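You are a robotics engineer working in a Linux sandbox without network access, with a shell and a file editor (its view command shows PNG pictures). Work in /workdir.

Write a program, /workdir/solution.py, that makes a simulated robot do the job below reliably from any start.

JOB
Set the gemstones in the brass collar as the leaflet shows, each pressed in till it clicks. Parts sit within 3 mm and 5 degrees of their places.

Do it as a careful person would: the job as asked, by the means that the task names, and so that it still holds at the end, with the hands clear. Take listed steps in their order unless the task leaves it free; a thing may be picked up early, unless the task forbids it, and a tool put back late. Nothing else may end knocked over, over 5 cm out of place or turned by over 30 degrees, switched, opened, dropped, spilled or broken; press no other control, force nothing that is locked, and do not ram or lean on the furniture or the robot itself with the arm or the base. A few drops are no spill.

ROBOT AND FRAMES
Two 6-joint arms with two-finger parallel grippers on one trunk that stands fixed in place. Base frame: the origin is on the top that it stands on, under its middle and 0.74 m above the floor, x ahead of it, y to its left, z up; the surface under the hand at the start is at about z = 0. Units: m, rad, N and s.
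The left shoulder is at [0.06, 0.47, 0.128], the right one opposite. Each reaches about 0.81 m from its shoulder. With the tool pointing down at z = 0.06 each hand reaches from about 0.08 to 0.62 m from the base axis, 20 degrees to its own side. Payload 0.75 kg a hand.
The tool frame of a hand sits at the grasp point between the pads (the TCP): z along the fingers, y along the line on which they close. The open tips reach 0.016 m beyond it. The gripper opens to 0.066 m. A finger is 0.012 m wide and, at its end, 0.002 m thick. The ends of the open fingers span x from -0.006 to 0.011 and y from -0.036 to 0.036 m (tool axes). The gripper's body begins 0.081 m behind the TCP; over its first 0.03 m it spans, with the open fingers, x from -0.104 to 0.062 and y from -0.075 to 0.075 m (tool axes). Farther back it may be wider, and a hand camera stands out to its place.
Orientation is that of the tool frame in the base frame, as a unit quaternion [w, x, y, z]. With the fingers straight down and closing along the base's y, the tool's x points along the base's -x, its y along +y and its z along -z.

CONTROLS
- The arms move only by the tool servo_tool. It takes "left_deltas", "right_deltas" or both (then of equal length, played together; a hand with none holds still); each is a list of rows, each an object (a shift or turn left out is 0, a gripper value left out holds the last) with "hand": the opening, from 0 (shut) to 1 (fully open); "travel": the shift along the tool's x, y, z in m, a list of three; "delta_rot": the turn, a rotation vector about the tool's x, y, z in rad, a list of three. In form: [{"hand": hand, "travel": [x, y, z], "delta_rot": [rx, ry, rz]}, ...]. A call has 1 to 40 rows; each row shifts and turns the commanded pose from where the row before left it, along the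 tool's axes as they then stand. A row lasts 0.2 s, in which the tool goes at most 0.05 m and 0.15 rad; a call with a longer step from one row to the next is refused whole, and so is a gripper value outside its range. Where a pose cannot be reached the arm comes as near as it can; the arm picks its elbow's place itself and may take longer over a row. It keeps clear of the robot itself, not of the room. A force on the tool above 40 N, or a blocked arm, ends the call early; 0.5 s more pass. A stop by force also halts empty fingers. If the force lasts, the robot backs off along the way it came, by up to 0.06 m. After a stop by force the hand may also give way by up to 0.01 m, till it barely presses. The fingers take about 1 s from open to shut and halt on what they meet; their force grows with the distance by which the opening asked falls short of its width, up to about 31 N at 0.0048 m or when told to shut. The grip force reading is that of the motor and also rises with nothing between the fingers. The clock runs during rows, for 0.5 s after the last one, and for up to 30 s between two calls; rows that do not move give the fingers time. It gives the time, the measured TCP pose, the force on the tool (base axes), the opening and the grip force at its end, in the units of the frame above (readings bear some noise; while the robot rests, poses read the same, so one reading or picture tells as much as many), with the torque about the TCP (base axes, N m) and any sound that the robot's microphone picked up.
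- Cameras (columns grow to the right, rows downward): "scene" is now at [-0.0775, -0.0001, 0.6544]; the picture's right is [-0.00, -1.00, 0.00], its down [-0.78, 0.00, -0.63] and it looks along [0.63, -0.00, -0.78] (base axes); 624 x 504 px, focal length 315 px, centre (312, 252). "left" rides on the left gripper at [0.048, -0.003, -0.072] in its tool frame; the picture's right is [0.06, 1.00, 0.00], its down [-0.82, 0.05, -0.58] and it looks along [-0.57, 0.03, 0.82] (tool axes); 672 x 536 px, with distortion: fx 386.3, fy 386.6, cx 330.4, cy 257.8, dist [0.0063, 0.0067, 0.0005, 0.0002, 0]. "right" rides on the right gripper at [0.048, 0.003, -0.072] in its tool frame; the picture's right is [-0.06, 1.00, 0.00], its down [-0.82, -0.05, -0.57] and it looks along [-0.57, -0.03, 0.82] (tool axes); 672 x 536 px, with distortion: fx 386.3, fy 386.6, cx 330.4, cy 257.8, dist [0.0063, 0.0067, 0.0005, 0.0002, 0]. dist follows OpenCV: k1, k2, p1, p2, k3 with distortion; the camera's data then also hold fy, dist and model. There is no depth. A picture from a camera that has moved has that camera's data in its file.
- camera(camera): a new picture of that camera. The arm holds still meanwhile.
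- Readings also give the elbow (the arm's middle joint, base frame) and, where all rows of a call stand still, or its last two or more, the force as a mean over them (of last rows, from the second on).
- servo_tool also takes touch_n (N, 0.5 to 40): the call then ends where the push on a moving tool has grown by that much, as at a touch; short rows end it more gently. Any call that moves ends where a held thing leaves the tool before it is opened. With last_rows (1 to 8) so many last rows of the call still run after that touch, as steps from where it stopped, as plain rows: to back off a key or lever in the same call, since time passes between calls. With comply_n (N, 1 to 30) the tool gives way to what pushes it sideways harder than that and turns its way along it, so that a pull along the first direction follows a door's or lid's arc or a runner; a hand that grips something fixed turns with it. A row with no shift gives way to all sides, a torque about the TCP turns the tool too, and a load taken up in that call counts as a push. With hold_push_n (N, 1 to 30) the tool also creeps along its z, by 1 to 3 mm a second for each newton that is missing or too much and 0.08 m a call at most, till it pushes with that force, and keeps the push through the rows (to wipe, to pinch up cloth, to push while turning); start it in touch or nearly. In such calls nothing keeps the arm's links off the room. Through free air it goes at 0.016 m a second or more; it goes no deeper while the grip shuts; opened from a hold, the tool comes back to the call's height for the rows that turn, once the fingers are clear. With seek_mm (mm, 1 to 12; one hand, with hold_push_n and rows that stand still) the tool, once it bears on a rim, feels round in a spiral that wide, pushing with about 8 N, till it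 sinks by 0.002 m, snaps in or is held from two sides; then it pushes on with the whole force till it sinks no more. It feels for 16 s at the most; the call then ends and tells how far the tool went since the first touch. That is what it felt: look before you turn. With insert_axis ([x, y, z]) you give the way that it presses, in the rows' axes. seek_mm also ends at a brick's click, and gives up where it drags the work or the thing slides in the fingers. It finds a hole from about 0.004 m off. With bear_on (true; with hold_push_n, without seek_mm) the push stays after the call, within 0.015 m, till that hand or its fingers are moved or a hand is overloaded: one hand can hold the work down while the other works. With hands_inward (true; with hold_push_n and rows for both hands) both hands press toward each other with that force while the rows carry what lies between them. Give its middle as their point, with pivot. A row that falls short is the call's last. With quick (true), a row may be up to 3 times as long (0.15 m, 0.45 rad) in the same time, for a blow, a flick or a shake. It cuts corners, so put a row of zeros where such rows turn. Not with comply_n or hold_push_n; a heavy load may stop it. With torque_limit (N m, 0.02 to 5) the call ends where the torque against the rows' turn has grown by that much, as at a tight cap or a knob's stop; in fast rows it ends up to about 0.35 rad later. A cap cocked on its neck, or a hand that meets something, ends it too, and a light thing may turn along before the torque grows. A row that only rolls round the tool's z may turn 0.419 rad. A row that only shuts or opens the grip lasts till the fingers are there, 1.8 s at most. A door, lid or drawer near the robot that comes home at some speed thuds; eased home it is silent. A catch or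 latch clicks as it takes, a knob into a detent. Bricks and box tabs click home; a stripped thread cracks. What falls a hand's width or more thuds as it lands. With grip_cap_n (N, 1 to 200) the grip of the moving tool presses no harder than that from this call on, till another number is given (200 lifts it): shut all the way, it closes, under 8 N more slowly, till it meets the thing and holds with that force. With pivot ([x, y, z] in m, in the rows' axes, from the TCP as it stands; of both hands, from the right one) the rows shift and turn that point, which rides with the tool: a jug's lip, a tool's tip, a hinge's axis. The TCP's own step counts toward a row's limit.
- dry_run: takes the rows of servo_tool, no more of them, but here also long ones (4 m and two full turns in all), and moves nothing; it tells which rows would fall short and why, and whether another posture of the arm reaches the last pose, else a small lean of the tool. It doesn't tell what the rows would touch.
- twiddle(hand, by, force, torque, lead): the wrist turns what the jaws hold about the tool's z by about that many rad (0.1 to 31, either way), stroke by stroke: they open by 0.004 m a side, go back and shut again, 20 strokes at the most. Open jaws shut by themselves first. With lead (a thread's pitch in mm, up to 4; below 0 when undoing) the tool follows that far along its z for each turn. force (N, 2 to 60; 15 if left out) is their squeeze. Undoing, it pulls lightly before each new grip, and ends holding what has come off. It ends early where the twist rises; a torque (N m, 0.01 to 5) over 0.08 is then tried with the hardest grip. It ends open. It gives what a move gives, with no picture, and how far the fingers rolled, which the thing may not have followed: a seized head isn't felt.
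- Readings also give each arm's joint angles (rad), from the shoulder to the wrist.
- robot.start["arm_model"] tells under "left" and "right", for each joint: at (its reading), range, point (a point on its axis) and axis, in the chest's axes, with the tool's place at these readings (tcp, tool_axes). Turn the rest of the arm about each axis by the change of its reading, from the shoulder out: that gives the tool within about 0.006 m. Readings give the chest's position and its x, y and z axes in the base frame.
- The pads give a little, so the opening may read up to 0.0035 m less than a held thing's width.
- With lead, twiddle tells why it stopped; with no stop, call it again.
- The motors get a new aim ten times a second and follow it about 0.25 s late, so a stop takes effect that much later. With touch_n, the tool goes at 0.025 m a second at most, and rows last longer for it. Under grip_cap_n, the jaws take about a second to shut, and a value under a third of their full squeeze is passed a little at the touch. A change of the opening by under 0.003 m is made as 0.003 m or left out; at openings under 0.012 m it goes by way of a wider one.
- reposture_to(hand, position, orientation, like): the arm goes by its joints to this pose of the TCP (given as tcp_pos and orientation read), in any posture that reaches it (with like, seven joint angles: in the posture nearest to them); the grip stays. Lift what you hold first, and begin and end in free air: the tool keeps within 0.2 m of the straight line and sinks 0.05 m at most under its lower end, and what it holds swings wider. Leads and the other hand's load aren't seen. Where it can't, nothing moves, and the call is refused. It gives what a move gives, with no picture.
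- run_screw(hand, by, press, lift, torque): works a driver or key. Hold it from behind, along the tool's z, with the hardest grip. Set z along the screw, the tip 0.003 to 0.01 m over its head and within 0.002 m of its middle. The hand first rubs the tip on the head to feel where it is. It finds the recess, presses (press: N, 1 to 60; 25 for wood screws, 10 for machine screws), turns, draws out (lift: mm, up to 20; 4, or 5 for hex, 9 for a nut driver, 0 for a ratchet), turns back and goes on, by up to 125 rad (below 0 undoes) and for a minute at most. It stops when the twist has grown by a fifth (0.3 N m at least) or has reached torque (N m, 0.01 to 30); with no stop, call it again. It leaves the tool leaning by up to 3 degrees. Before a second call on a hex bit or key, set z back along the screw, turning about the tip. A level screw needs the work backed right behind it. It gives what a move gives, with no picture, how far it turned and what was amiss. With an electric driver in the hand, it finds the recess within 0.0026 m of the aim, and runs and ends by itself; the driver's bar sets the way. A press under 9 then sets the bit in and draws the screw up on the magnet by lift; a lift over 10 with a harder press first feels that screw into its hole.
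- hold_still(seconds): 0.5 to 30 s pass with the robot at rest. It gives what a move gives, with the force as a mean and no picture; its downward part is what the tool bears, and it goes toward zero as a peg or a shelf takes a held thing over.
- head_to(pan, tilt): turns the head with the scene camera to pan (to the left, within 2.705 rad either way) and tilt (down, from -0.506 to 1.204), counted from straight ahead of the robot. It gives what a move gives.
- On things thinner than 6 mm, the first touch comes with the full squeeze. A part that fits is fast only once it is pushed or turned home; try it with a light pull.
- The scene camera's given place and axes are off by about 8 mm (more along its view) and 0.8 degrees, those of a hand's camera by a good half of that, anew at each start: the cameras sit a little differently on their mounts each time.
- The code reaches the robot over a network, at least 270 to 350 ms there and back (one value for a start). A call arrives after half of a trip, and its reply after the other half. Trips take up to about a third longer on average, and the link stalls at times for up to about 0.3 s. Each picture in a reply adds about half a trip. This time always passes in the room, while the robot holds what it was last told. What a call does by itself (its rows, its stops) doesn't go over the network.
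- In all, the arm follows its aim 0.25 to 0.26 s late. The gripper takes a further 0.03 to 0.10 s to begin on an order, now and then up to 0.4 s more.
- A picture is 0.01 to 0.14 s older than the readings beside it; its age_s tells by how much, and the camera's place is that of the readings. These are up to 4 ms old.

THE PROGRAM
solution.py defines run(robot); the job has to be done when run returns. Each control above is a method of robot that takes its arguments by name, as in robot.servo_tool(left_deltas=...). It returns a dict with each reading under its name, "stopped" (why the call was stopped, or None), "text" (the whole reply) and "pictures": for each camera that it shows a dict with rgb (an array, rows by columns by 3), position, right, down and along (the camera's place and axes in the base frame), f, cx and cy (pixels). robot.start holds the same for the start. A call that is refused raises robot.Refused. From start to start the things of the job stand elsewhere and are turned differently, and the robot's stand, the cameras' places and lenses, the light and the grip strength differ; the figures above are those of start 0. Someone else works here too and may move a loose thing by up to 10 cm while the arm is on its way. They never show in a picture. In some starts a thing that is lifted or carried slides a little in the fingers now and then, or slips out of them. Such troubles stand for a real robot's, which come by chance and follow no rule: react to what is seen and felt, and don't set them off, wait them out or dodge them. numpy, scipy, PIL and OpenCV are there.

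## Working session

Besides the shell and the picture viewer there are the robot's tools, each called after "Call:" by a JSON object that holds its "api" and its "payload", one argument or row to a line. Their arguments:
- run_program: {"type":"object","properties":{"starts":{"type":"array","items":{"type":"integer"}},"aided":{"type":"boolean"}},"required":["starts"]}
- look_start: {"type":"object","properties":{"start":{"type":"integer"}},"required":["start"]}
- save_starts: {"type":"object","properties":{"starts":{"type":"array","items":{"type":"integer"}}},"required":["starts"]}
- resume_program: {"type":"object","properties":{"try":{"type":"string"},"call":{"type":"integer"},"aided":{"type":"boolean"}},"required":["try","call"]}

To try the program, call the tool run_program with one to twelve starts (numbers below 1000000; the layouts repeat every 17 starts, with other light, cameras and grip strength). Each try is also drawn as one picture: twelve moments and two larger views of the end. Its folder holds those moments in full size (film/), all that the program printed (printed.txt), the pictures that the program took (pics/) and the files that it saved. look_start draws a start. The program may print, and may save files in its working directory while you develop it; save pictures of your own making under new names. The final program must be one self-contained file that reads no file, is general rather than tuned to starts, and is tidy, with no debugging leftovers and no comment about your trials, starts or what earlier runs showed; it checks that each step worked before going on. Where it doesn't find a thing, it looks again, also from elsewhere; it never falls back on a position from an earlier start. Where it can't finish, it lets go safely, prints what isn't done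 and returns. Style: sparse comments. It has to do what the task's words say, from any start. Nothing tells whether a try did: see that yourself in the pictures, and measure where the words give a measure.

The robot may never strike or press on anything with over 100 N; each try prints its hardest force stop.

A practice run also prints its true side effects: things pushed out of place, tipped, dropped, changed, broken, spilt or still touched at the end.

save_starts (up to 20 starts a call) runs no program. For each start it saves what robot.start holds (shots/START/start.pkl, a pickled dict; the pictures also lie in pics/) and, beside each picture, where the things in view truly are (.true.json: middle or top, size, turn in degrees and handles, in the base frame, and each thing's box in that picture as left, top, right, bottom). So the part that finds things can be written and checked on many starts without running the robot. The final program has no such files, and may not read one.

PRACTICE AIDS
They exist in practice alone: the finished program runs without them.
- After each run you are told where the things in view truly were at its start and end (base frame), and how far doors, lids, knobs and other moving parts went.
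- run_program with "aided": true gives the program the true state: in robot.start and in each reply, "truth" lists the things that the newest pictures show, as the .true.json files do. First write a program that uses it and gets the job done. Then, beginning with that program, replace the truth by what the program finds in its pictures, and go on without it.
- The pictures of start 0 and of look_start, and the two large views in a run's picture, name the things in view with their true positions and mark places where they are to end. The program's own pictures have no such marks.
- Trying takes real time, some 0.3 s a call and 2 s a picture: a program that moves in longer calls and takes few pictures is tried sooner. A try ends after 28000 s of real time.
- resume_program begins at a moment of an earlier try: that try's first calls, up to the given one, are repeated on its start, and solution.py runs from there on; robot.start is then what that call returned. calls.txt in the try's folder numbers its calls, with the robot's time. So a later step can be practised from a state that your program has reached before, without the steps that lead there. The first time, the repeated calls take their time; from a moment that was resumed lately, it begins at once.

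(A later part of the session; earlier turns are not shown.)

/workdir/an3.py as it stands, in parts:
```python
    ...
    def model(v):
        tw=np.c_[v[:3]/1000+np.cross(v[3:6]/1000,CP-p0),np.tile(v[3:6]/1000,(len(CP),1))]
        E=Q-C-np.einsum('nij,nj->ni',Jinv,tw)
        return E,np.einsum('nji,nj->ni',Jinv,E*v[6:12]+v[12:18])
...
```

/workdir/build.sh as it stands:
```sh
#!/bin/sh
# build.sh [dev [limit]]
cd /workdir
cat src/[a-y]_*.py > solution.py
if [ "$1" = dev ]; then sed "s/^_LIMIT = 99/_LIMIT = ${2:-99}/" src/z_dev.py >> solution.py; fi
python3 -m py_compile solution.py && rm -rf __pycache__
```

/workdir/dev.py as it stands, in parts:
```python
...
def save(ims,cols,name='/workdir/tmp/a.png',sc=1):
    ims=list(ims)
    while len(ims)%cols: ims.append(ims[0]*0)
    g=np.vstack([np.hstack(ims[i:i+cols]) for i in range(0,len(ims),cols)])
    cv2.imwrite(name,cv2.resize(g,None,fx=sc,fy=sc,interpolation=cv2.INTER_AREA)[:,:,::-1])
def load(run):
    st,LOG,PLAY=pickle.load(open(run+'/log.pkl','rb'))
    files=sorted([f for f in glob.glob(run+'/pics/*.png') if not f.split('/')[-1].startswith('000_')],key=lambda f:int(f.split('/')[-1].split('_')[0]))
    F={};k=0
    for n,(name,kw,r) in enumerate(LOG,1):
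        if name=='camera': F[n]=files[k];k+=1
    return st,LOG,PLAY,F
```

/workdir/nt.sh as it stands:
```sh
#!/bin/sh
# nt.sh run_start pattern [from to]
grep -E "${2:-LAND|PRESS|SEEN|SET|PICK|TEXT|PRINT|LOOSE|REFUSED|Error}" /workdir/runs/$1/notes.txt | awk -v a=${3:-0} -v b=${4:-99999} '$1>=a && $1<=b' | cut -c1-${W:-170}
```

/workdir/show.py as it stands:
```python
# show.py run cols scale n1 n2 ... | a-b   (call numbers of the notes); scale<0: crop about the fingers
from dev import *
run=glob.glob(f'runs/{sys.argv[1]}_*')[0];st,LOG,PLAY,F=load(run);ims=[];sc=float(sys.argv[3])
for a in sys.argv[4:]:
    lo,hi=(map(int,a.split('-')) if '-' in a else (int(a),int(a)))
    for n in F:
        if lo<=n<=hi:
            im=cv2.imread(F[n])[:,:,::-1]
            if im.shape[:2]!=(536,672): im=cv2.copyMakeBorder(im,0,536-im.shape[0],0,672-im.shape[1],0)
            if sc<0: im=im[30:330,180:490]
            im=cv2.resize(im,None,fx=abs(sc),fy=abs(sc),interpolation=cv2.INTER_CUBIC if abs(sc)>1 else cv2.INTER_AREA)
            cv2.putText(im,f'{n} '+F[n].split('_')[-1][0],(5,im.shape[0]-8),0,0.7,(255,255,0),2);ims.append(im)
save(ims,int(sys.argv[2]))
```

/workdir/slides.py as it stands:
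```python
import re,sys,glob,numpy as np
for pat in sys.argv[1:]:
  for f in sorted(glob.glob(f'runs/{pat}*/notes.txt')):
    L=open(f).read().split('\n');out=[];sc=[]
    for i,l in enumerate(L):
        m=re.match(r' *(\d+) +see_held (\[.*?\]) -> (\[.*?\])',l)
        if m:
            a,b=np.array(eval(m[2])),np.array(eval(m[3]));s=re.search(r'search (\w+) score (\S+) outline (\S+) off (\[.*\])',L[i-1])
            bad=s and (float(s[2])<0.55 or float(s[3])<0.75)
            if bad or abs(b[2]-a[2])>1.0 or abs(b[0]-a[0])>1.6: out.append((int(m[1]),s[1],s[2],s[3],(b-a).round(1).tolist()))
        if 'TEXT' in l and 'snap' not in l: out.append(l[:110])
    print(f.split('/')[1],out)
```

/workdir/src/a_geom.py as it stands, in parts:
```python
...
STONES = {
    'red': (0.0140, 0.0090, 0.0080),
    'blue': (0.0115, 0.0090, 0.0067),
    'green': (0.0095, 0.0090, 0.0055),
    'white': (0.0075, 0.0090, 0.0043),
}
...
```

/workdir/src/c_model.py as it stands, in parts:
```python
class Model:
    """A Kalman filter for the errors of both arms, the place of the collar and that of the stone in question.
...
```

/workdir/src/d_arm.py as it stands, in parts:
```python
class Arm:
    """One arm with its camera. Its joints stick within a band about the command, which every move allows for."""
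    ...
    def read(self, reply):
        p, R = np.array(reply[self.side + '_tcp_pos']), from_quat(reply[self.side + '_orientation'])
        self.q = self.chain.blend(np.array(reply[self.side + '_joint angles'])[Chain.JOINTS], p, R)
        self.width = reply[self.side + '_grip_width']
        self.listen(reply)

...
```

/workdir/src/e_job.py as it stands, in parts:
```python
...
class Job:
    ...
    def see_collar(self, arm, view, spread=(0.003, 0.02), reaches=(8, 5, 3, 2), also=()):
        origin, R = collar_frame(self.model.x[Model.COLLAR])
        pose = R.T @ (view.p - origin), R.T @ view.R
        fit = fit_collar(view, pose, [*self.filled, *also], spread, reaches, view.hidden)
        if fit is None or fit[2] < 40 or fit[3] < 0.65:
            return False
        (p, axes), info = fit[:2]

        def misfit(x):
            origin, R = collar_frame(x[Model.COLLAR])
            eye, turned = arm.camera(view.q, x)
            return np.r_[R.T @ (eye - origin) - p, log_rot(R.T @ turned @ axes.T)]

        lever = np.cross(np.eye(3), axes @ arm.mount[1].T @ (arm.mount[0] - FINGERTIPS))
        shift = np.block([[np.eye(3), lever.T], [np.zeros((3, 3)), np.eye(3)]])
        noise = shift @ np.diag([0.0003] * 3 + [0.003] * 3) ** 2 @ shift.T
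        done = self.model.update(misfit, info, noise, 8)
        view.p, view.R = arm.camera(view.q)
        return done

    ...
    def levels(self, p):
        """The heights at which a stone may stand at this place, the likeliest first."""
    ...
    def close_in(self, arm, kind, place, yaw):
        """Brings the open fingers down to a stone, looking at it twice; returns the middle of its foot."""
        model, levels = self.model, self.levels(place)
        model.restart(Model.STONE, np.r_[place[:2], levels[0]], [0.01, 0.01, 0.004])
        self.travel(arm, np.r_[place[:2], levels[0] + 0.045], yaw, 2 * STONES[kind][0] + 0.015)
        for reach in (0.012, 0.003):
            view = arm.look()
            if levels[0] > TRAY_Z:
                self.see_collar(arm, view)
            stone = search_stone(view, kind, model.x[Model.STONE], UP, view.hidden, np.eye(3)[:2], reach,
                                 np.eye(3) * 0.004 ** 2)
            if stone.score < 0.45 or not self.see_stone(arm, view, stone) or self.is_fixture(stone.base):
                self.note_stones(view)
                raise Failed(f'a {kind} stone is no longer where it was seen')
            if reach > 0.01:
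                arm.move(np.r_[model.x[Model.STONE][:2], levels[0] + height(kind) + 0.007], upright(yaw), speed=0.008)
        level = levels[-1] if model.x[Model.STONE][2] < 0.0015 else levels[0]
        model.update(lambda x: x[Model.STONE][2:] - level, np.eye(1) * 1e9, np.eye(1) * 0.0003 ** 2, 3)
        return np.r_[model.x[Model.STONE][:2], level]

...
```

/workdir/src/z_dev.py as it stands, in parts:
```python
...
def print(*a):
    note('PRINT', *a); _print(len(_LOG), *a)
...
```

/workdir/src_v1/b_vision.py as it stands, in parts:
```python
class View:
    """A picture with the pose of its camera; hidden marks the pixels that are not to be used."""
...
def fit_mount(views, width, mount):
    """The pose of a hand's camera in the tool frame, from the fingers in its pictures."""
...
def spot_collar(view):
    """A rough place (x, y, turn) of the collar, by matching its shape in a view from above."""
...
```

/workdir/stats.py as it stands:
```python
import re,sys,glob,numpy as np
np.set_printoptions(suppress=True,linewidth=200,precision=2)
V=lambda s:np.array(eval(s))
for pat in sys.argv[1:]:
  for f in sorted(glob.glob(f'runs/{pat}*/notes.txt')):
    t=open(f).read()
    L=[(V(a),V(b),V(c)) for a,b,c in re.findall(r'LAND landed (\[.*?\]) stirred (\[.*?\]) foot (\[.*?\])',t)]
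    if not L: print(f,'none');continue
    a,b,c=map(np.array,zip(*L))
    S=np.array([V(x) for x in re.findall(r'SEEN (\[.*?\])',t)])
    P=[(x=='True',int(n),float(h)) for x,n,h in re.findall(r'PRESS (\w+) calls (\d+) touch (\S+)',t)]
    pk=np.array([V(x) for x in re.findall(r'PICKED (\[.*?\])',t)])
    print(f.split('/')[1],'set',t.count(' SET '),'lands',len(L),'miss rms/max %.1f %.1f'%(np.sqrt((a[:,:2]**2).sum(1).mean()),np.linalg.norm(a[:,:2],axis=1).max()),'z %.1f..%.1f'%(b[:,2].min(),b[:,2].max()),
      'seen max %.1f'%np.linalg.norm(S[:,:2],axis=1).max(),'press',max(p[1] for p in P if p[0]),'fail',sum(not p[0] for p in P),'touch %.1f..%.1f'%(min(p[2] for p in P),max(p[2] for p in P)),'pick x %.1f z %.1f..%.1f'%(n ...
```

```bash
cd /workdir && ./nt.sh 017_start14 '.' 160 182 | grep -v "move err" | cut -c1-130; ./nt.sh 017_start14 'LAND|PRESS|SEEN|SET' 330 400; python3 show.py 017_start14 4 -1.2 2>/dev/null; sed -i "s#run=glob.glob(f'runs/{sys.argv\[1\]}_\*')\[0\]#run=glob.glob(f'runs/{sys.argv[1]}*')[0]#" show.py; python3 show.py 017_start14 4 -1.2 160 167 185-189 261 279-283
```

```text
 160   search green score 0.97 outline 0.96 off [0.1, 0.05, -0.36]
 160   see_collar True (107, 0.94) shift [-0.14, 0.24, -0.1] collar [263.13, 12.62, -0.09, 0.87]
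 160   see_held [0.94, 0.02, 20.4] -> [0.92, 0.08, 20.3]
 161       l tip [265.4, 86.63, 33.77] lag [0, 21, 6, -1, -2, -1] F [1.3, -4.9, 0.4] w 17.7 32.8
 162       l tip [265.18, 87.42, 33.97] lag [0, 21, 5, 0, 2, 0] F [0.5, -0.3, -1.3] w 17.7 33.1
 162    aim True at [0.77, -0.79, 5.3]
 163       l tip [264.94, 87.93, 28.1] lag [1, -7, 7, -1, -4, 0] F [-2.1, 4.7, 8.2] w 17.7 33.7
 163    lower False dz 4.43
 164       l tip [264.89, 87.9, 27.19] lag [0, -6, 3, -1, -1, 2] F [0.1, -0.5, 12.7] w 17.7 33.4
 164 LAND landed [0.52, -0.24, -0.57] stirred [0.45, -0.25, -1.49] foot [0.92, 0.08, 20.3]
 164 ENTERED True
 165       l tip [264.99, 87.86, 27.28] lag [0, 21, 7, 0, 0, -2] F [1.8, -3.5, -0.2] w 26.7 0.0
 166       l tip [265.25, 87.78, 48.05] lag [0, 23, 10, 0, -6, 0] F [2.7, -6.4, -0.8] w 26.7 0.0
 167   see_collar True (128, 0.92) shift [-0.19, -0.04, 0.01] collar [263.31, 12.53, -2.72, 0.87]
 167   search green score 1.0 outline 0.9 off [1.55, 0.37, 1.17]
 167 SEEN [1.1, 0.22, 0.5]
 168       l tip [266.42, 88.61, 44.95] lag [-1, 19, 7, -1, 0, -4] F [0.3, -0.8, 0.0] w 3.5 0.0
 169       l tip [266.54, 85.96, 45.15] lag [0, 21, 6, 2, -1, -1] F [-1.2, -0.3, -2.1] w 3.5 0.1
 169    aim True at [0.82, -2.28, 8.99]
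 170       l tip [266.75, 86.4, 38.21] lag [1, -6, 6, -2, -4, 0] F [-1.7, 4.5, 9.5] w 3.6 0.6
 170    lower False dz 4.04
 171       l tip [266.65, 86.84, 38.32] lag [1, 7, -1, -1, 4, -1] F [-3.7, 4.1, 2.5] w 3.2 0.0
 172       l tip [266.76, 86.3, 38.21] lag [1, -1, -4, -1, 1, 0] F [2.6, -7.4, 15.5] w 3.9 1.0
 173       l tip [266.66, 86.71, 38.11] lag [1, -9, -6, -1, 0, 0] F [-2.0, 2.6, 9.2] w 3.2 0.0
 174       l tip [266.67, 86.47, 38.12] lag [1, -17, -7, -2, -4, 0] F [1.2, -2.4, 18.1] w 3.6 0.0
 175       l tip [266.68, 86.6, 38.05] lag [1, -24, -11, -3, -3, 0] F [0.1, 0.2, 17.4] w 3.2 0.0
 176       l tip [266.69, 86.57, 38.03] lag [1, -32, -14, -3, -4, 0] F [0.7, -2.3, 23.5] w 3.2 0.1
 177       l tip [266.59, 86.69, 37.95] lag [1, -38, -17, -3, -3, -2] F [1.8, -5.4, 27.2] w 3.0 0.0
 178       l tip [266.6, 86.57, 37.94] lag [2, -46, -20, -3, -4, 0] F [3.5, -9.4, 34.2] w 3.1 0.1
 179    TEXT stopped in row 4 (left hand): the force on the tool passed its limit at 40 N (the readings are from after the stop); 
 180       l tip [267.01, 86.65, 38.42] lag [0, 21, 6, 1, 1, -1] F [-1.9, 3.0, -2.0] w 3.5 0.1
 181       l tip [267.1, 86.55, 38.62] lag [0, 21, 6, 0, 1, 0] F [-1.1, 3.0, -2.5] w 3.5 0.1
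 181 PRESS False calls 11 touch 2.04 moved [0.36, 0.16, 0.41] [-1.1, 3.0, -2.5]
 182       l tip [265.99, 88.31, 50.83] lag [1, 26, 7, -2, -3, 0] F [-0.4, -0.4, -3.8] w 3.5 0.1
 330 SET 0 green None seat [314.98, -54.8, 21.36]
 342 SETTING left 12 green
 351 LAND landed [0.74, -0.31, -0.89] stirred [0.38, -0.33, -1.79] foot [1.08, -0.05, 20.88]
 354 SEEN [0.2, -0.18, 0.5]
 362 PRESS True calls 5 touch 0.63 moved [-0.11, 0.49, -1.08] [-0.5, 0.4, -0.8]
 363 SET 12 green None seat [313.17, 81.4, 21.48]
 373 SETTING left 10 green
 383 LAND landed [0.15, -0.55, -0.31] stirred [0.71, 0.11, -0.78] foot [0.32, 0.0, 21.19]
 389 LAND landed [0.53, -0.14, -0.82] stirred [0.17, -0.51, -1.04] foot [0.41, 0.01, 21.18]
 392 SEEN [0.85, -0.09, 0.5]
 400 PRESS True calls 6 touch 2.1 moved [-0.6, 0.63, -1.99] [-2.2, 3.1, -1.5]
```

View /workdir/tmp/a.png

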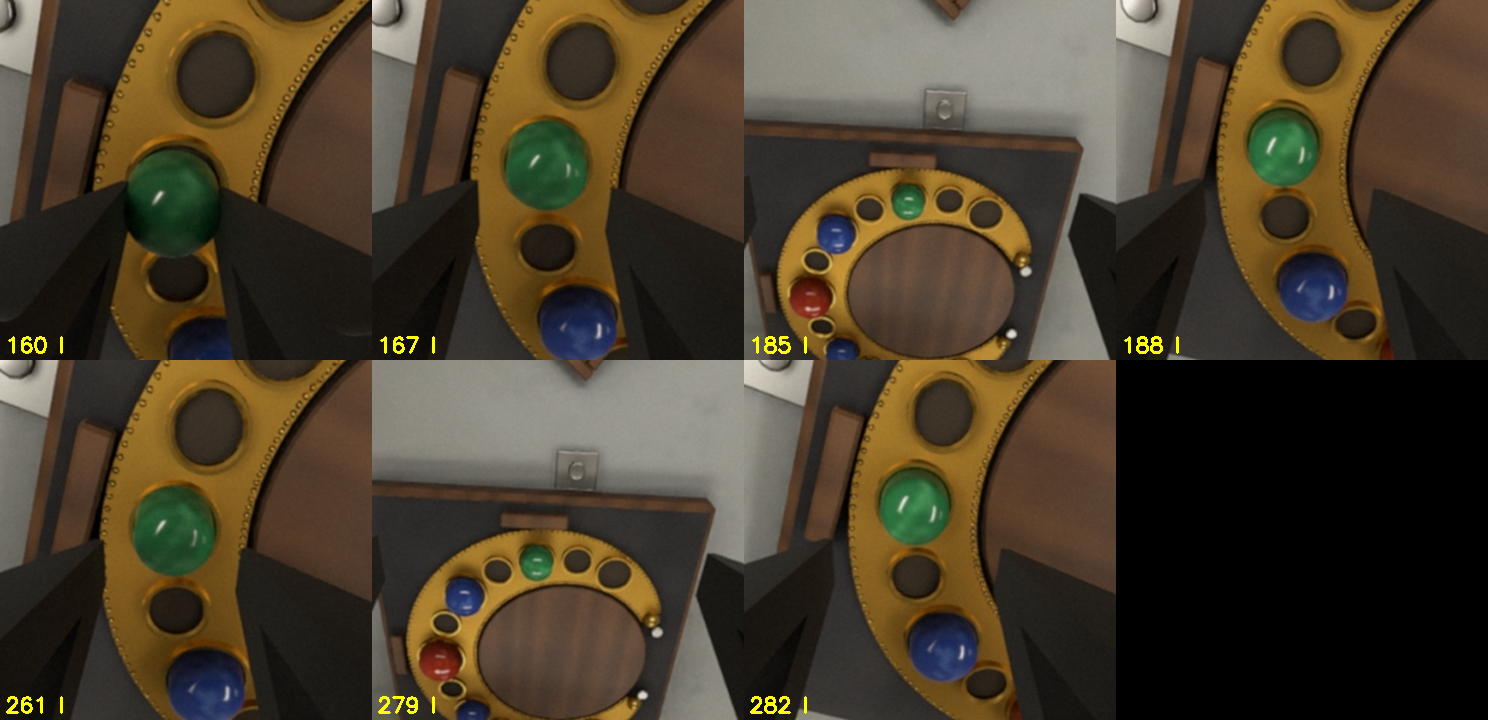

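```bash
cd /workdir && sed -i "s/s=re.search(r'search (\\\\w+) score (\\\\S+) outline (\\\\S+) off (\\\\\[.\*\\\\\])',L\[i-1\])/s=re.search(r'search (\\\\w+) score (\\\\S+) outline (\\\\S+) off (\\\\[.*\\\\])',L[i-2]+'\\\\n'+L[i-1])/" slides.py && sed -i 's/abs(b\[2\]-a\[2\])>1.0/abs(b[2]-a[2])>0.9/' slides.py && python3 slides.py 017 | cut -c1-600; grep -h "see_collar False" runs/017*/notes.txt | cut -c1-60; for r in 008 012; do grep -E "see_held|left the|PICKED" runs/${r}_start5/notes.txt | head -12 | cut -c1-150; done
```

```text
017_start14 [' 179    TEXT stopped in row 4 (left hand): the force on the tool passed its limit at 40 N (the readings are fr', (199, 'green', '0.98', '0.92', [-2.6, -0.0, 1.3]), ' 273    TEXT stopped in row 3 (left hand): the force on the tool passed its limit at 42 N (the readings are fr', (294, 'green', '0.99', '0.93', [-1.8, -0.1, 0.3])]
017_start18 []
017_start19 [(517, 'white', '0.82', '0.83', [-0.7, 0.1, -1.1])]
017_start21 []
017_start23 []
017_start24 []
 455   see_collar False (38, 1.0) shift [0.0, 0.0, 0.0] coll
 619   see_collar False (38, 0.97) shift [0.0, 0.0, 0.0] col
 395   see_collar False (34, 0.97) shift [0.0, 0.0, 0.0] col
 547   see_collar False (36, 0.95) shift [0.0, 0.0, 0.0] col
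 450   see_collar False (39, 0.95) shift [0.0, 0.0, 0.0] col
 510   see_collar False (39, 0.97) shift [0.0, 0.0, 0.0] col
 519   see_collar False (36, 0.97) shift [0.0, 0.0, 0.0] col
 387   see_collar False (38, 1.0) shift [0.0, 0.0, 0.0] coll
 532   see_collar False (39, 1.0) shift [0.0, 0.0, 0.0] coll
 503   see_collar False (38, 0.97) shift [0.0, 0.0, 0.0] col
  41 PICKED [-0.55, 0.0, 21.27]
  44   see_held [-0.55, 0.0, 21.27] -> [-0.03, 0.0, 22.66]
  46   see_held [-0.03, 0.0, 22.66] -> [-0.08, 0.03, 22.7]
  66   see_held [-0.08, 0.03, 22.7] -> [0.16, -0.03, 20.64]
  74    TEXT stopped in row 2 (left hand): the held thing left the tool; the commanded pose is now the measured one ['stopped in row 2 (left hand): th
  94 PICKED [-0.22, -0.0, 20.84]
  97   see_held [-0.22, -0.0, 20.84] -> [-0.06, -0.01, 20.62]
  99   see_held [-0.06, -0.01, 20.62] -> [0.05, -0.05, 20.43]
 113   see_held [0.05, -0.05, 20.43] -> [0.05, -0.05, 20.43]
 126 PICKED [-0.37, 0.0, 20.92]
 129   see_held [-0.37, 0.0, 20.92] -> [0.3, -0.03, 21.21]
 131   see_held [0.3, -0.03, 21.21] -> [0.33, 0.0, 21.2]
  46 PICKED [1.83, -0.0, 22.04]
  49   see_held [1.83, -0.0, 22.04] -> [2.16, 0.02, 23.15]
  50    TEXT stopped in row 4 (left hand): the held thing left the tool; the commanded pose is now the measured one ['stopped in row 4 (left hand): th
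  51   see_held [2.16, 0.02, 23.15] -> [2.16, 0.02, 23.15]
  53   see_held [2.16, 0.02, 23.15] -> [2.16, 0.02, 23.15]
```

```bash
cd /workdir && python3 - <<'E'
s=open('src/e_job.py').read()
s=s.replace("fit[2] < 40 or","fit[2] < 25 or")
s=s.replace("level = levels[-1] if model.x[Model.STONE][2] < 0.0015 else levels[0]","level = levels[-1] if model.x[Model.STONE][2] < 0.0047 - 0.3 * STONES[kind][0] else levels[0]")
open('src/e_job.py','w').write(s)
E
./build.sh dev
```

```text
(no output)
```

Call:
{"api": "run_program", "payload": {
  "starts": [25,26,27,29,30,32,33,39]
}}

```text
start 25: the program ran to its end; ended at 34 s after 19 calls; force stops 0; side effects: none; picture: runs/018_start25/film.png
truly, at the start (base frame, m): red gemstone middle [0.267, 0.246, 0.014], turned -95.0 degrees; white gemstone middle [0.28, -0.278, 0.012], turned -96.0 degrees; white gemstone middle [0.272, -0.353, 0.012], turned -96.0 degrees; blue gemstone middle [0.32, 0.186, 0.013], turned -95.0 degrees; blue gemstone middle [0.215, 0.303, 0.013], turned -95.0 degrees; white gemstone middle [0.334, -0.296, 0.012], turned -96.0 degrees; white gemstone middle [0.325, -0.37, 0.012], turned -96.0 degrees; green gemstone middle [0.33, 0.292, 0.012], turned -95.0 degrees; green gemstone middle [0.204, 0.197, 0.012], turned -95.0 degrees; white gemstone middle [0.387, -0.313, 0.012], turned -96.0 degrees; white gemstone middle [0.379, -0.387, 0.012], turned -96.0 degrees; green gemstone middle [0.262, 0.19, 0.012], turned -95.0 degrees; green gemstone middle [0.273, 0.301, 0.012], turned -95.0 degrees; brass collar middle [0.313, -0.04, 0.024], turned -90.0 degrees; large stone tray middle [0.267, 0.246, 0.006], turned -95.0 degrees; small stone tray middle [0.329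, -0.34, 0.006], turned -96.0 degrees
truly, at the end (base frame, m): red gemstone middle [0.267, 0.246, 0.014], turned -95.0 degrees; white gemstone middle [0.28, -0.278, 0.012], turned -96.0 degrees; white gemstone middle [0.272, -0.353, 0.012], turned -96.0 degrees; blue gemstone middle [0.32, 0.186, 0.013], turned -95.0 degrees; blue gemstone middle [0.215, 0.303, 0.013], turned -95.0 degrees; white gemstone middle [0.334, -0.296, 0.012], turned -96.0 degrees; white gemstone middle [0.325, -0.37, 0.012], turned -96.0 degrees; green gemstone middle [0.33, 0.292, 0.012], turned -95.0 degrees; green gemstone middle [0.204, 0.197, 0.012], turned -95.0 degrees; white gemstone middle [0.387, -0.313, 0.012], turned -96.0 degrees; white gemstone middle [0.379, -0.387, 0.012], turned -96.0 degrees; green gemstone middle [0.262, 0.19, 0.012], turned -95.0 degrees; green gemstone middle [0.273, 0.301, 0.012], turned -95.0 degrees; large stone tray middle [0.267, 0.246, 0.006], turned -95.0 degrees; brass collar middle [0.313, -0.04, 0.024], turned -90.0 degrees; leaflet middle [0.586, 0.25, 0.133], turned -70.0 degrees
Traceback (most recent call last):
  File "solution.py", line 1142, in run
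    try: _run(_Spy(robot))
         ~~~~^^^^^^^^^^^^^
  File "solution.py", line 1073, in run
    Job(robot).run()
    ~~~~~~~~~~~~~~^^
  File "solution.py", line 1066, in run
    self.learn_arm(arm)
    ~~~~~~~~~~~~~~^^^^^
  File "solution.py", line 1103, in g
    r = f(s, *a, **k); after(s, r, b, *a, **k); return r
  File "solution.py", line 829, in learn_arm
    raise Failed('the collar was not found')
<run_path>.Failed: the collar was not found
calls 19 set 0

start 26: the program ran to its end; ended at 34 s after 19 calls; force stops 0; side effects: none; picture: runs/018_start26/film.png
truly, at the start (base frame, m): red gemstone middle [0.205, 0.249, 0.014], turned -74.0 degrees; white gemstone middle [0.189, -0.256, 0.012], turned -83.0 degrees; white gemstone middle [0.198, -0.33, 0.012], turned -83.0 degrees; blue gemstone middle [0.276, 0.213, 0.013], turned -74.0 degrees; blue gemstone middle [0.135, 0.283, 0.013], turned -74.0 degrees; white gemstone middle [0.245, -0.26, 0.012], turned -83.0 degrees; white gemstone middle [0.254, -0.334, 0.012], turned -83.0 degrees; green gemstone middle [0.246, 0.316, 0.012], turned -74.0 degrees; green gemstone middle [0.165, 0.18, 0.012], turned -74.0 degrees; white gemstone middle [0.301, -0.264, 0.012], turned -83.0 degrees; white gemstone middle [0.31, -0.338, 0.012], turned -83.0 degrees; green gemstone middle [0.221, 0.196, 0.012], turned -74.0 degrees; green gemstone middle [0.19, 0.302, 0.012], turned -74.0 degrees; brass collar middle [0.213, -0.04, 0.024], turned -90.0 degrees; leaflet middle [0.511, -0.265, 0.133], turned 90.0 degrees; small stone tray middle [0.251, -0.305, 0.006], turned -83.0 degrees
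truly, at the end (base frame, m): red gemstone middle [0.205, 0.249, 0.014], turned -74.0 degrees; white gemstone middle [0.189, -0.256, 0.012], turned -83.0 degrees; white gemstone middle [0.198, -0.33, 0.012], turned -83.0 degrees; blue gemstone middle [0.276, 0.213, 0.013], turned -74.0 degrees; blue gemstone middle [0.135, 0.283, 0.013], turned -74.0 degrees; white gemstone middle [0.245, -0.26, 0.012], turned -83.0 degrees; white gemstone middle [0.254, -0.334, 0.012], turned -83.0 degrees; green gemstone middle [0.246, 0.316, 0.012], turned -74.0 degrees; green gemstone middle [0.165, 0.18, 0.012], turned -74.0 degrees; white gemstone middle [0.301, -0.264, 0.012], turned -83.0 degrees; white gemstone middle [0.31, -0.338, 0.012], turned -83.0 degrees; green gemstone middle [0.221, 0.196, 0.012], turned -74.0 degrees; green gemstone middle [0.19, 0.302, 0.012], turned -74.0 degrees; large stone tray middle [0.205, 0.249, 0.006], turned -74.0 degrees; brass collar middle [0.213, -0.04, 0.024], turned -90.0 degrees; leaflet middle [0.534, 0.21, 0.133], turned -74.0 degrees
Traceback (most recent call last):
  File "solution.py", line 1142, in run
    try: _run(_Spy(robot))
         ~~~~^^^^^^^^^^^^^
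  File "solution.py", line 1073, in run
    Job(robot).run()
    ~~~~~~~~~~~~~~^^
  File "solution.py", line 1066, in run
    self.learn_arm(arm)
    ~~~~~~~~~~~~~~^^^^^
  File "solution.py", line 1103, in g
    r = f(s, *a, **k); after(s, r, b, *a, **k); return r
  File "solution.py", line 829, in learn_arm
    raise Failed('the collar was not found')
<run_path>.Failed: the collar was not found
calls 19 set 0

start 27: the program ran to its end; ended at 1237 s after 627 calls; force stops 1, the hardest at 40 N; side effects: none; picture: runs/018_start27/film.png
truly, at the start (base frame, m): red gemstone middle [0.28, 0.284, 0.014], turned -65.0 degrees; white gemstone middle [0.115, -0.227, 0.012], turned -68.0 degrees; white gemstone middle [0.143, -0.296, 0.012], turned -68.0 degrees; blue gemstone middle [0.355, 0.259, 0.013], turned -65.0 degrees; blue gemstone middle [0.205, 0.307, 0.013], turned -65.0 degrees; white gemstone middle [0.17, -0.217, 0.012], turned -68.0 degrees; white gemstone middle [0.198, -0.286, 0.012], turned -68.0 degrees; green gemstone middle [0.31, 0.356, 0.012], turned -65.0 degrees; green gemstone middle [0.25, 0.21, 0.012], turned -65.0 degrees; white gemstone middle [0.226, -0.207, 0.012], turned -68.0 degrees; white gemstone middle [0.253, -0.276, 0.012], turned -68.0 degrees; green gemstone middle [0.303, 0.233, 0.012], turned -65.0 degrees; green gemstone middle [0.257, 0.334, 0.012], turned -65.0 degrees; brass collar middle [0.313, 0.01, 0.024], turned -90.0 degrees; large stone tray middle [0.28, 0.284, 0.006], turned -65.0 degrees; leaflet middle [0.592, 0.262, 0.133], turned -79.0 degrees
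truly, at the end (base frame, m): red gemstone middle [0.253, 0.008, 0.03], turned -115.0 degrees; white gemstone middle [0.339, 0.085, 0.028], turned 152.0 degrees; white gemstone middle [0.291, 0.076, 0.028], turned -160.0 degrees; blue gemstone middle [0.272, -0.043, 0.029], turned -81.0 degrees; blue gemstone middle [0.271, 0.059, 0.029], turned -144.0 degrees; white gemstone middle [0.258, -0.02, 0.028], turned -28.0 degrees; white gemstone middle [0.258, 0.037, 0.028], turned -51.0 degrees; green gemstone middle [0.363, -0.059, 0.028], turned 41.0 degrees; green gemstone middle [0.314, 0.085, 0.028], turned -174.0 degrees; white gemstone middle [0.293, -0.059, 0.028], turned 20.0 degrees; white gemstone middle [0.34, -0.067, 0.028], turned 69.0 degrees; green gemstone middle [0.316, -0.067, 0.028], turned 18.0 degrees; green gemstone middle [0.362, 0.078, 0.028], turned 130.0 degrees; large stone tray middle [0.28, 0.284, 0.006], turned -65.0 degrees; small stone tray middle [0.187, -0.258, 0.006], turned -68.0 degrees; brass collar middle [0.313, 0.009, 0.024], turned -89.0 degrees
219 a green stone did not click
calls 627 set 13

start 29: the program ran to its end; ended at 32 s after 19 calls; force stops 0; side effects: none; picture: runs/018_start29/film.png
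truly, at the start (base frame, m): red gemstone middle [0.3, 0.251, 0.014], turned -99.0 degrees; white gemstone middle [0.15, -0.227, 0.012], turned -72.0 degrees; white gemstone middle [0.173, -0.299, 0.012], turned -72.0 degrees; blue gemstone middle [0.35, 0.188, 0.013], turned -99.0 degrees; blue gemstone middle [0.251, 0.311, 0.013], turned -99.0 degrees; white gemstone middle [0.205, -0.221, 0.012], turned -72.0 degrees; white gemstone middle [0.228, -0.292, 0.012], turned -72.0 degrees; green gemstone middle [0.366, 0.293, 0.012], turned -99.0 degrees; green gemstone middle [0.235, 0.205, 0.012], turned -99.0 degrees; white gemstone middle [0.261, -0.215, 0.012], turned -72.0 degrees; white gemstone middle [0.284, -0.286, 0.012], turned -72.0 degrees; green gemstone middle [0.292, 0.195, 0.012], turned -99.0 degrees; green gemstone middle [0.309, 0.305, 0.012], turned -99.0 degrees; brass collar middle [0.313, 0.01, 0.024], turned -90.0 degrees; large stone tray middle [0.3, 0.251, 0.006], turned -99.0 degrees; small stone tray middle [0.219, -0.264, 0.006], turned -72.0 degrees
truly, at the end (base frame, m): red gemstone middle [0.3, 0.251, 0.014], turned -99.0 degrees; white gemstone middle [0.15, -0.227, 0.012], turned -72.0 degrees; white gemstone middle [0.173, -0.299, 0.012], turned -72.0 degrees; blue gemstone middle [0.35, 0.188, 0.013], turned -99.0 degrees; blue gemstone middle [0.251, 0.311, 0.013], turned -99.0 degrees; white gemstone middle [0.205, -0.221, 0.012], turned -72.0 degrees; white gemstone middle [0.228, -0.292, 0.012], turned -72.0 degrees; green gemstone middle [0.366, 0.293, 0.012], turned -99.0 degrees; green gemstone middle [0.235, 0.205, 0.012], turned -99.0 degrees; white gemstone middle [0.261, -0.215, 0.012], turned -72.0 degrees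; white gemstone middle [0.284, -0.286, 0.012], turned -72.0 degrees; green gemstone middle [0.292, 0.195, 0.012], turned -99.0 degrees; green gemstone middle [0.309, 0.305, 0.012], turned -99.0 degrees; large stone tray middle [0.3, 0.251, 0.006], turned -99.0 degrees; brass collar middle [0.313, 0.01, 0.024], turned -90.0 degrees; small stone tray middle [0.219, -0.264, 0.006], turned -72.0 degrees
Traceback (most recent call last):
  File "solution.py", line 1142, in run
    try: _run(_Spy(robot))
         ~~~~^^^^^^^^^^^^^
  File "solution.py", line 1073, in run
    Job(robot).run()
    ~~~~~~~~~~~~~~^^
  File "solution.py", line 1066, in run
    self.learn_arm(arm)
    ~~~~~~~~~~~~~~^^^^^
  File "solution.py", line 1103, in g
    r = f(s, *a, **k); after(s, r, b, *a, **k); return r
  File "solution.py", line 829, in learn_arm
    raise Failed('the collar was not found')
<run_path>.Failed: the collar was not found
calls 19 set 0

start 30: the program ran to its end; ended at 1194 s after 588 calls; force stops 0; side effects: none; picture: runs/018_start30/film.png
truly, at the start (base frame, m): red gemstone middle [0.133, 0.266, 0.014], turned -58.0 degrees; blue gemstone middle [0.211, 0.25, 0.013], turned -58.0 degrees; blue gemstone middle [0.056, 0.28, 0.013], turned -58.0 degrees; white gemstone middle [0.242, -0.186, 0.012], turned -51.0 degrees; white gemstone middle [0.289, -0.244, 0.012], turned -51.0 degrees; brass collar middle [0.263, 0.01, 0.024], turned -90.0 degrees; leaflet middle [0.549, 0.249, 0.133], turned -83.0 degrees; small stone tray middle [0.221, -0.246, 0.006], turned -51.0 degrees; large stone tray middle [0.133, 0.266, 0.006], turned -58.0 degrees; leaflet middle [0.561, -0.215, 0.133], turned 90.0 degrees
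truly, at the end (base frame, m): white gemstone middle [0.29, 0.086, 0.028], turned -158.0 degrees; blue gemstone middle [0.222, 0.06, 0.029], turned -130.0 degrees; white gemstone middle [0.243, 0.077, 0.028], turned -117.0 degrees; green gemstone middle [0.313, 0.078, 0.028], turned -171.0 degrees; green gemstone middle [0.266, 0.085, 0.028], turned -155.0 degrees; small stone tray middle [0.221, -0.246, 0.006], turned -51.0 degrees; large stone tray middle [0.133, 0.266, 0.006], turned -58.0 degrees; leaflet middle [0.549, 0.249, 0.133], turned -83.0 degrees; brass collar middle [0.264, 0.009, 0.024], turned -90.0 degrees; leaflet middle [0.561, -0.215, 0.133], turned 90.0 degrees; jump ring wire spool middle [0.4, -0.72, 0.075], turned 180.0 degrees
122 a stone slipped out of the fingers
calls 588 set 13

start 32: the program ran to its end; ended at 34 s after 19 calls; force stops 0; side effects: none; picture: runs/018_start32/film.png
truly, at the start (base frame, m): red gemstone middle [0.273, 0.259, 0.014], turned -122.0 degrees; white gemstone middle [0.189, -0.221, 0.012], turned -93.0 degrees; white gemstone middle [0.185, -0.296, 0.012], turned -93.0 degrees; blue gemstone middle [0.292, 0.182, 0.013], turned -122.0 degrees; blue gemstone middle [0.251, 0.334, 0.013], turned -122.0 degrees; white gemstone middle [0.243, -0.235, 0.012], turned -93.0 degrees; white gemstone middle [0.239, -0.309, 0.012], turned -93.0 degrees; green gemstone middle [0.349, 0.272, 0.012], turned -122.0 degrees; green gemstone middle [0.194, 0.244, 0.012], turned -122.0 degrees; white gemstone middle [0.298, -0.248, 0.012], turned -93.0 degrees; white gemstone middle [0.294, -0.323, 0.012], turned -93.0 degrees; green gemstone middle [0.243, 0.212, 0.012], turned -122.0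 degrees; green gemstone middle [0.302, 0.306, 0.012], turned -122.0 degrees; brass collar middle [0.313, -0.04, 0.024], turned -90.0 degrees; large stone tray middle [0.273, 0.259, 0.006], turned -122.0 degrees; small stone tray middle [0.241, -0.279, 0.006], turned -93.0 degrees
truly, at the end (base frame, m): red gemstone middle [0.273, 0.259, 0.014], turned -122.0 degrees; white gemstone middle [0.189, -0.221, 0.012], turned -93.0 degrees; white gemstone middle [0.185, -0.296, 0.012], turned -93.0 degrees; blue gemstone middle [0.292, 0.182, 0.013], turned -122.0 degrees; blue gemstone middle [0.251, 0.334, 0.013], turned -122.0 degrees; white gemstone middle [0.243, -0.235, 0.012], turned -93.0 degrees; white gemstone middle [0.239, -0.309, 0.012], turned -93.0 degrees; green gemstone middle [0.349, 0.272, 0.012], turned -122.0 degrees; green gemstone middle [0.194, 0.244, 0.012], turned -122.0 degrees; white gemstone middle [0.298, -0.248, 0.012], turned -93.0 degrees; white gemstone middle [0.294, -0.323, 0.012], turned -93.0 degrees; green gemstone middle [0.243, 0.212, 0.012], turned -122.0 degrees; green gemstone middle [0.302, 0.306, 0.012], turned -122.0 degrees; large stone tray middle [0.273, 0.259, 0.006], turned -122.0 degrees; brass collar middle [0.313, -0.04, 0.024], turned -90.0 degrees; small stone tray middle [0.241, -0.279, 0.006], turned -93.0 degrees
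Traceback (most recent call last):
  File "solution.py", line 1142, in run
    try: _run(_Spy(robot))
         ~~~~^^^^^^^^^^^^^
  File "solution.py", line 1073, in run
    Job(robot).run()
    ~~~~~~~~~~~~~~^^
  File "solution.py", line 1066, in run
    self.learn_arm(arm)
    ~~~~~~~~~~~~~~^^^^^
  File "solution.py", line 1103, in g
    r = f(s, *a, **k); after(s, r, b, *a, **k); return r
  File "solution.py", line 829, in learn_arm
    raise Failed('the collar was not found')
<run_path>.Failed: the collar was not found
calls 19 set 0

start 33: the program ran to its end; ended at 1055 s after 525 calls; force stops 0; side effects: none; picture: runs/018_start33/film.png
truly, at the start (base frame, m): white gemstone middle [0.295, -0.246, 0.012], turned -124.0 degrees; leaflet middle [0.551, 0.244, 0.133], turned -107.0 degrees; brass collar middle [0.263, 0.01, 0.024], turned -90.0 degrees; large stone tray middle [0.252, 0.308, 0.006], turned -92.0 degrees; leaflet middle [0.561, -0.215, 0.133], turned 90.0 degrees; small stone tray middle [0.23, -0.243, 0.006], turned -124.0 degrees
truly, at the end (base frame, m): red gemstone middle [0.203, 0.009, 0.03], turned -142.0 degrees; blue gemstone middle [0.222, 0.06, 0.029], turned -177.0 degrees; white gemstone middle [0.242, 0.077, 0.028], turned 168.0 degrees; green gemstone middle [0.313, 0.078, 0.028], turned 126.0 degrees; white gemstone middle [0.29, 0.085, 0.028], turned 139.0 degrees; green gemstone middle [0.265, 0.085, 0.028], turned 153.0 degrees; large stone tray middle [0.252, 0.308, 0.006], turned -92.0 degrees; small stone tray middle [0.23, -0.243, 0.006], turned -124.0 degrees; leaflet middle [0.551, 0.244, 0.133], turned -107.0 degrees; brass collar middle [0.263, 0.009, 0.024], turned -90.0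 degrees; leaflet middle [0.561, -0.215, 0.133], turned 90.0 degrees
calls 525 set 13

start 39: the program ran to its end; ended at 1053 s after 531 calls; force stops 0; side effects: none; picture: runs/018_start39/film.png
truly, at the start (base frame, m): red gemstone middle [0.252, 0.294, 0.014], turned -87.0 degrees; white gemstone middle [0.079, -0.176, 0.012], turned -79.0 degrees; white gemstone middle [0.093, -0.25, 0.012], turned -79.0 degrees; blue gemstone middle [0.313, 0.242, 0.013], turned -87.0 degrees; blue gemstone middle [0.191, 0.342, 0.013], turned -87.0 degrees; white gemstone middle [0.149, -0.25, 0.012], turned -79.0 degrees; green gemstone middle [0.307, 0.349, 0.012], turned -87.0 degrees; green gemstone middle [0.197, 0.236, 0.012], turned -87.0 degrees; green gemstone middle [0.255, 0.238, 0.012], turned -87.0 degrees; green gemstone middle [0.249, 0.349, 0.012], turned -87.0 degrees; brass collar middle [0.263, 0.01, 0.024], turned -90.0 degrees; large stone tray middle [0.252, 0.294, 0.006], turned -87.0 degrees; leaflet middle [0.523, 0.27, 0.133], turned -100.0 degrees; small stone tray middle [0.144, -0.221, 0.006], turned -79.0 degrees; leaflet middle [0.561, -0.215, 0.133], turned 90.0 degrees
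truly, at the end (base frame, m): red gemstone middle [0.203, 0.011, 0.03], turned -134.0 degrees; white gemstone middle [0.243, 0.078, 0.028], turned 177.0 degrees; white gemstone middle [0.291, 0.086, 0.028], turned 143.0 degrees; blue gemstone middle [0.223, 0.061, 0.029], turned -172.0 degrees; blue gemstone middle [0.222, -0.04, 0.029], turned -92.0 degrees; green gemstone middle [0.312, -0.059, 0.028], turned 12.0 degrees; green gemstone middle [0.314, 0.078, 0.028], turned 131.0 degrees; green gemstone middle [0.266, 0.086, 0.028], turned 158.0 degrees; green gemstone middle [0.265, -0.066, 0.028], turned -18.0 degrees; large stone tray middle [0.252, 0.294, 0.006], turned -87.0 degrees; small stone tray middle [0.144, -0.221, 0.006], turned -79.0 degrees; leaflet middle [0.523, 0.27, 0.133], turned -100.0 degrees; brass collar middle [0.264, 0.01, 0.024], turned -91.0 degrees; leaflet middle [0.561, -0.215, 0.133], turned 90.0 degrees
calls 531 set 13
```

```bash
cd /workdir; python3 stats.py 018; python3 slides.py 018 | cut -c1-500
```

```text
runs/018_start25/notes.txt none
runs/018_start26/notes.txt none
018_start27 set 13 lands 16 miss rms/max 1.1 1.8 z -3.3..0.1 seen max 1.2 press 6 fail 1 touch 0.8..2.0 pick x 1.5 z 20.2..22.5 aimF 0 collarF 0
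runs/018_start29/notes.txt none
018_start30 set 13 lands 13 miss rms/max 1.0 1.6 z -2.5..-0.5 seen max 2.0 press 6 fail 0 touch 1.1..3.3 pick x 1.9 z 19.9..21.1 aimF 0 collarF 0
runs/018_start32/notes.txt none
018_start33 set 13 lands 14 miss rms/max 0.7 1.4 z -3.0..-0.8 seen max 0.9 press 6 fail 0 touch 0.7..1.9 pick x 1.1 z 19.4..21.1 aimF 0 collarF 0
018_start39 set 13 lands 13 miss rms/max 0.5 1.1 z -2.8..-1.0 seen max 0.9 press 6 fail 0 touch 1.4..2.2 pick x 1.6 z 19.7..21.2 aimF 0 collarF 0
018_start25 []
018_start26 []
018_start27 [' 213    TEXT stopped in row 3 (left hand): the force on the tool passed its limit at 40 N (the readings are fr', (244, 'green', '0.98', '0.96', [-2.1, 0.0, 1.2]), (523, 'white', '0.89', '0.94', [-0.4, 0.0, -0.9])]
018_start29 []
018_start30 [' 121    TEXT stopped in row 3 (left hand): the held thing left the tool; the commanded pose is now the measure', (156, 'green', '0.98', '0.93', [-1.7, -0.0, -0.0])]
018_start32 []
018_start33 [(53, 'red', '0.99', '0.94', [0.3, 0.0, 1.5]), (376, 'white', '0.97', '0.74', [0.0, 0.0, 0.0])]
018_start39 [(180, 'green', '0.76', '0.94', [-1.6, 0.1, -0.2]), (510, 'white', '0.86', '0.82', [-1.8, 0.1, 0.1])]
```

```bash
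cd /workdir && cat > an16.py <<'E'
from dev import *
class FR:
    def __init__(s,st): s.start=st
ims=[]
for run in sys.argv[1:]:
    st,LOG,PLAY,F=load('runs/'+run);arm=Arm(FR(st),'right',Model());views=[View(st['pictures']['right'])]
    for n in list(F)[:5]:
        pic=dict(LOG[n-1][2]['pictures']['right']);pic['rgb']=cv2.imread(F[n])[:,:,::-1];v=View(pic);views.append(v)
        m=fit_mount(views,0.066,arm.given_mount)
        print(run,n,None if m is None else ((m[0]-arm.given_mount[0])*1000).round(1),spot_collar(v))
        if n==list(F)[0]: ims+= [st['pictures']['right']['rgb'],pic['rgb']]
save(ims,4,sc=0.55)
E
python3 an16.py 018_start25 018_start26 018_start29 018_start32; cat runs/018_start25/notes.txt | head -20 | cut -c1-150
```

```text
018_start25 7 [-1.6 -0.3  1.6] (0.3432971477023414, array([ 0.322     , -0.044     ,  0.62831853,  0.        ]))
018_start25 10 [-1.6 -0.2  1.7] (0.30753229719649605, array([ 0.348     , -0.056     ,  1.95476876,  0.        ]))
018_start25 13 [-1.6 -0.2  1.7] (0.44253533321454963, array([ 0.318     , -0.03      , -0.06981317,  0.        ]))
018_start25 16 [-1.6 -0.2  1.7] (0.13667690239872227, array([ 0.33      , -0.032     , -0.06981317,  0.        ]))
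018_start25 19 [-1.6 -0.2  1.7] (0.30044927925760195, array([ 0.312     , -0.032     , -0.06981317,  0.        ]))
018_start26 7 [-6.   5.9 -6.8] (0.3887713272560277, array([ 0.202, -0.052,  0.   ,  0.   ]))
018_start26 10 [-6.   6.  -6.8] (0.3437830974191451, array([ 0.206     , -0.062     , -0.06981317,  0.        ]))
018_start26 13 [-5.9  5.9 -6.8] (0.2491017136666045, array([ 0.2       , -0.05      , -0.06981317,  0.        ]))
018_start26 16 [-5.9  6.  -6.8] (0.3389739680160819, array([ 0.206, -0.052,  0.   ,  0.   ]))
018_start26 19 [-5.9  6.  -6.7] (0.31618228738016485, array([ 0.202     , -0.056     , -0.06981317,  0.        ]))
018_start29 7 [-9.2  0.8  2.2] (0.17430735343211795, array([ 0.312     , -0.012     ,  0.06981317,  0.        ]))
018_start29 10 [-9.2  0.8  2.2] (0.3351078511291683, array([ 0.32     , -0.022    ,  0.6981317,  0.       ]))
018_start29 13 [-9.2  0.9  2.2] (0.36939458154753835, array([ 0.316, -0.01 ,  0.   ,  0.   ]))
018_start29 16 [-9.2  0.9  2.2] (0.08433594407650534, array([ 0.424    , -0.208    ,  2.0943951,  0.       ]))
018_start29 19 [-9.2  0.9  2.2] (0.19547112641357953, array([ 0.318, -0.014,  0.   ,  0.   ]))
018_start32 7 [-9.5  0.2  4.7] (0.4182846761398975, array([ 0.326, -0.042,  0.   ,  0.   ]))
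018_start32 10 [-9.5  0.2  4.7] (0.28168958002689176, array([ 0.332     , -0.054     ,  0.62831853,  0.        ]))
018_start32 13 [-9.5  0.2  4.7] (0.44096235124586375, array([ 0.326, -0.042,  0.   ,  0.   ]))
018_start32 16 [-9.5  0.2  4.7] (0.44406840084935634, array([ 0.332, -0.042,  0.   ,  0.   ]))
018_start32 19 [-9.5  0.2  4.7] (0.3117062110125984, array([ 0.322     , -0.038     , -0.06981317,  0.        ]))
   4       l tip [249.57, 300.41, 120.53] lag [2, 10, 3, -2, 2, 3] F [1.3, -1.7, -1.1] w 66.0 0.1
   4    move err [-0.43, 0.41, 0.53]
   6       r tip [260.32, -99.55, 170.55] lag [0, 20, 5, 0, -1, -1] F [0.9, 1.8, -0.4] w 66.0 0.1
   6    move err [0.32, 0.45, 0.55]
   9       r tip [199.11, -59.84, 168.79] lag [3, 24, 6, -2, 2, 6] F [-3.1, -5.0, -4.8] w 66.0 0.1
   9    move err [-0.89, 0.16, -1.21]
  12       r tip [320.4, -60.82, 170.14] lag [-1, 19, 14, 1, -4, -2] F [-1.3, -2.1, -0.3] w 66.0 0.0
  12    move err [0.4, -0.82, 0.14]
  15       r tip [260.12, -171.21, 169.59] lag [-1, 12, 13, -1, -6, -1] F [0.8, 0.4, -2.5] w 66.0 0.1
  15    move err [0.12, -1.21, -0.41]
  18       r tip [259.73, -0.72, 171.12] lag [1, 20, 12, -2, 0, 4] F [-6.6, -14.8, -7.1] w 66.0 0.0
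  18    move err [-0.27, -0.72, 1.12]
  19 Traceback (most recent call last):
  File "solution.py", line 1142, in run
    try: _run(_Spy(robot))
         ~~~~^^^^^^^^^^^^^
  File "solution.py", line 1073, in run
    Job(robot).run()
    ~~~~~~~~~~~~~~^^
  File "solution.py", line 1066, in run
```

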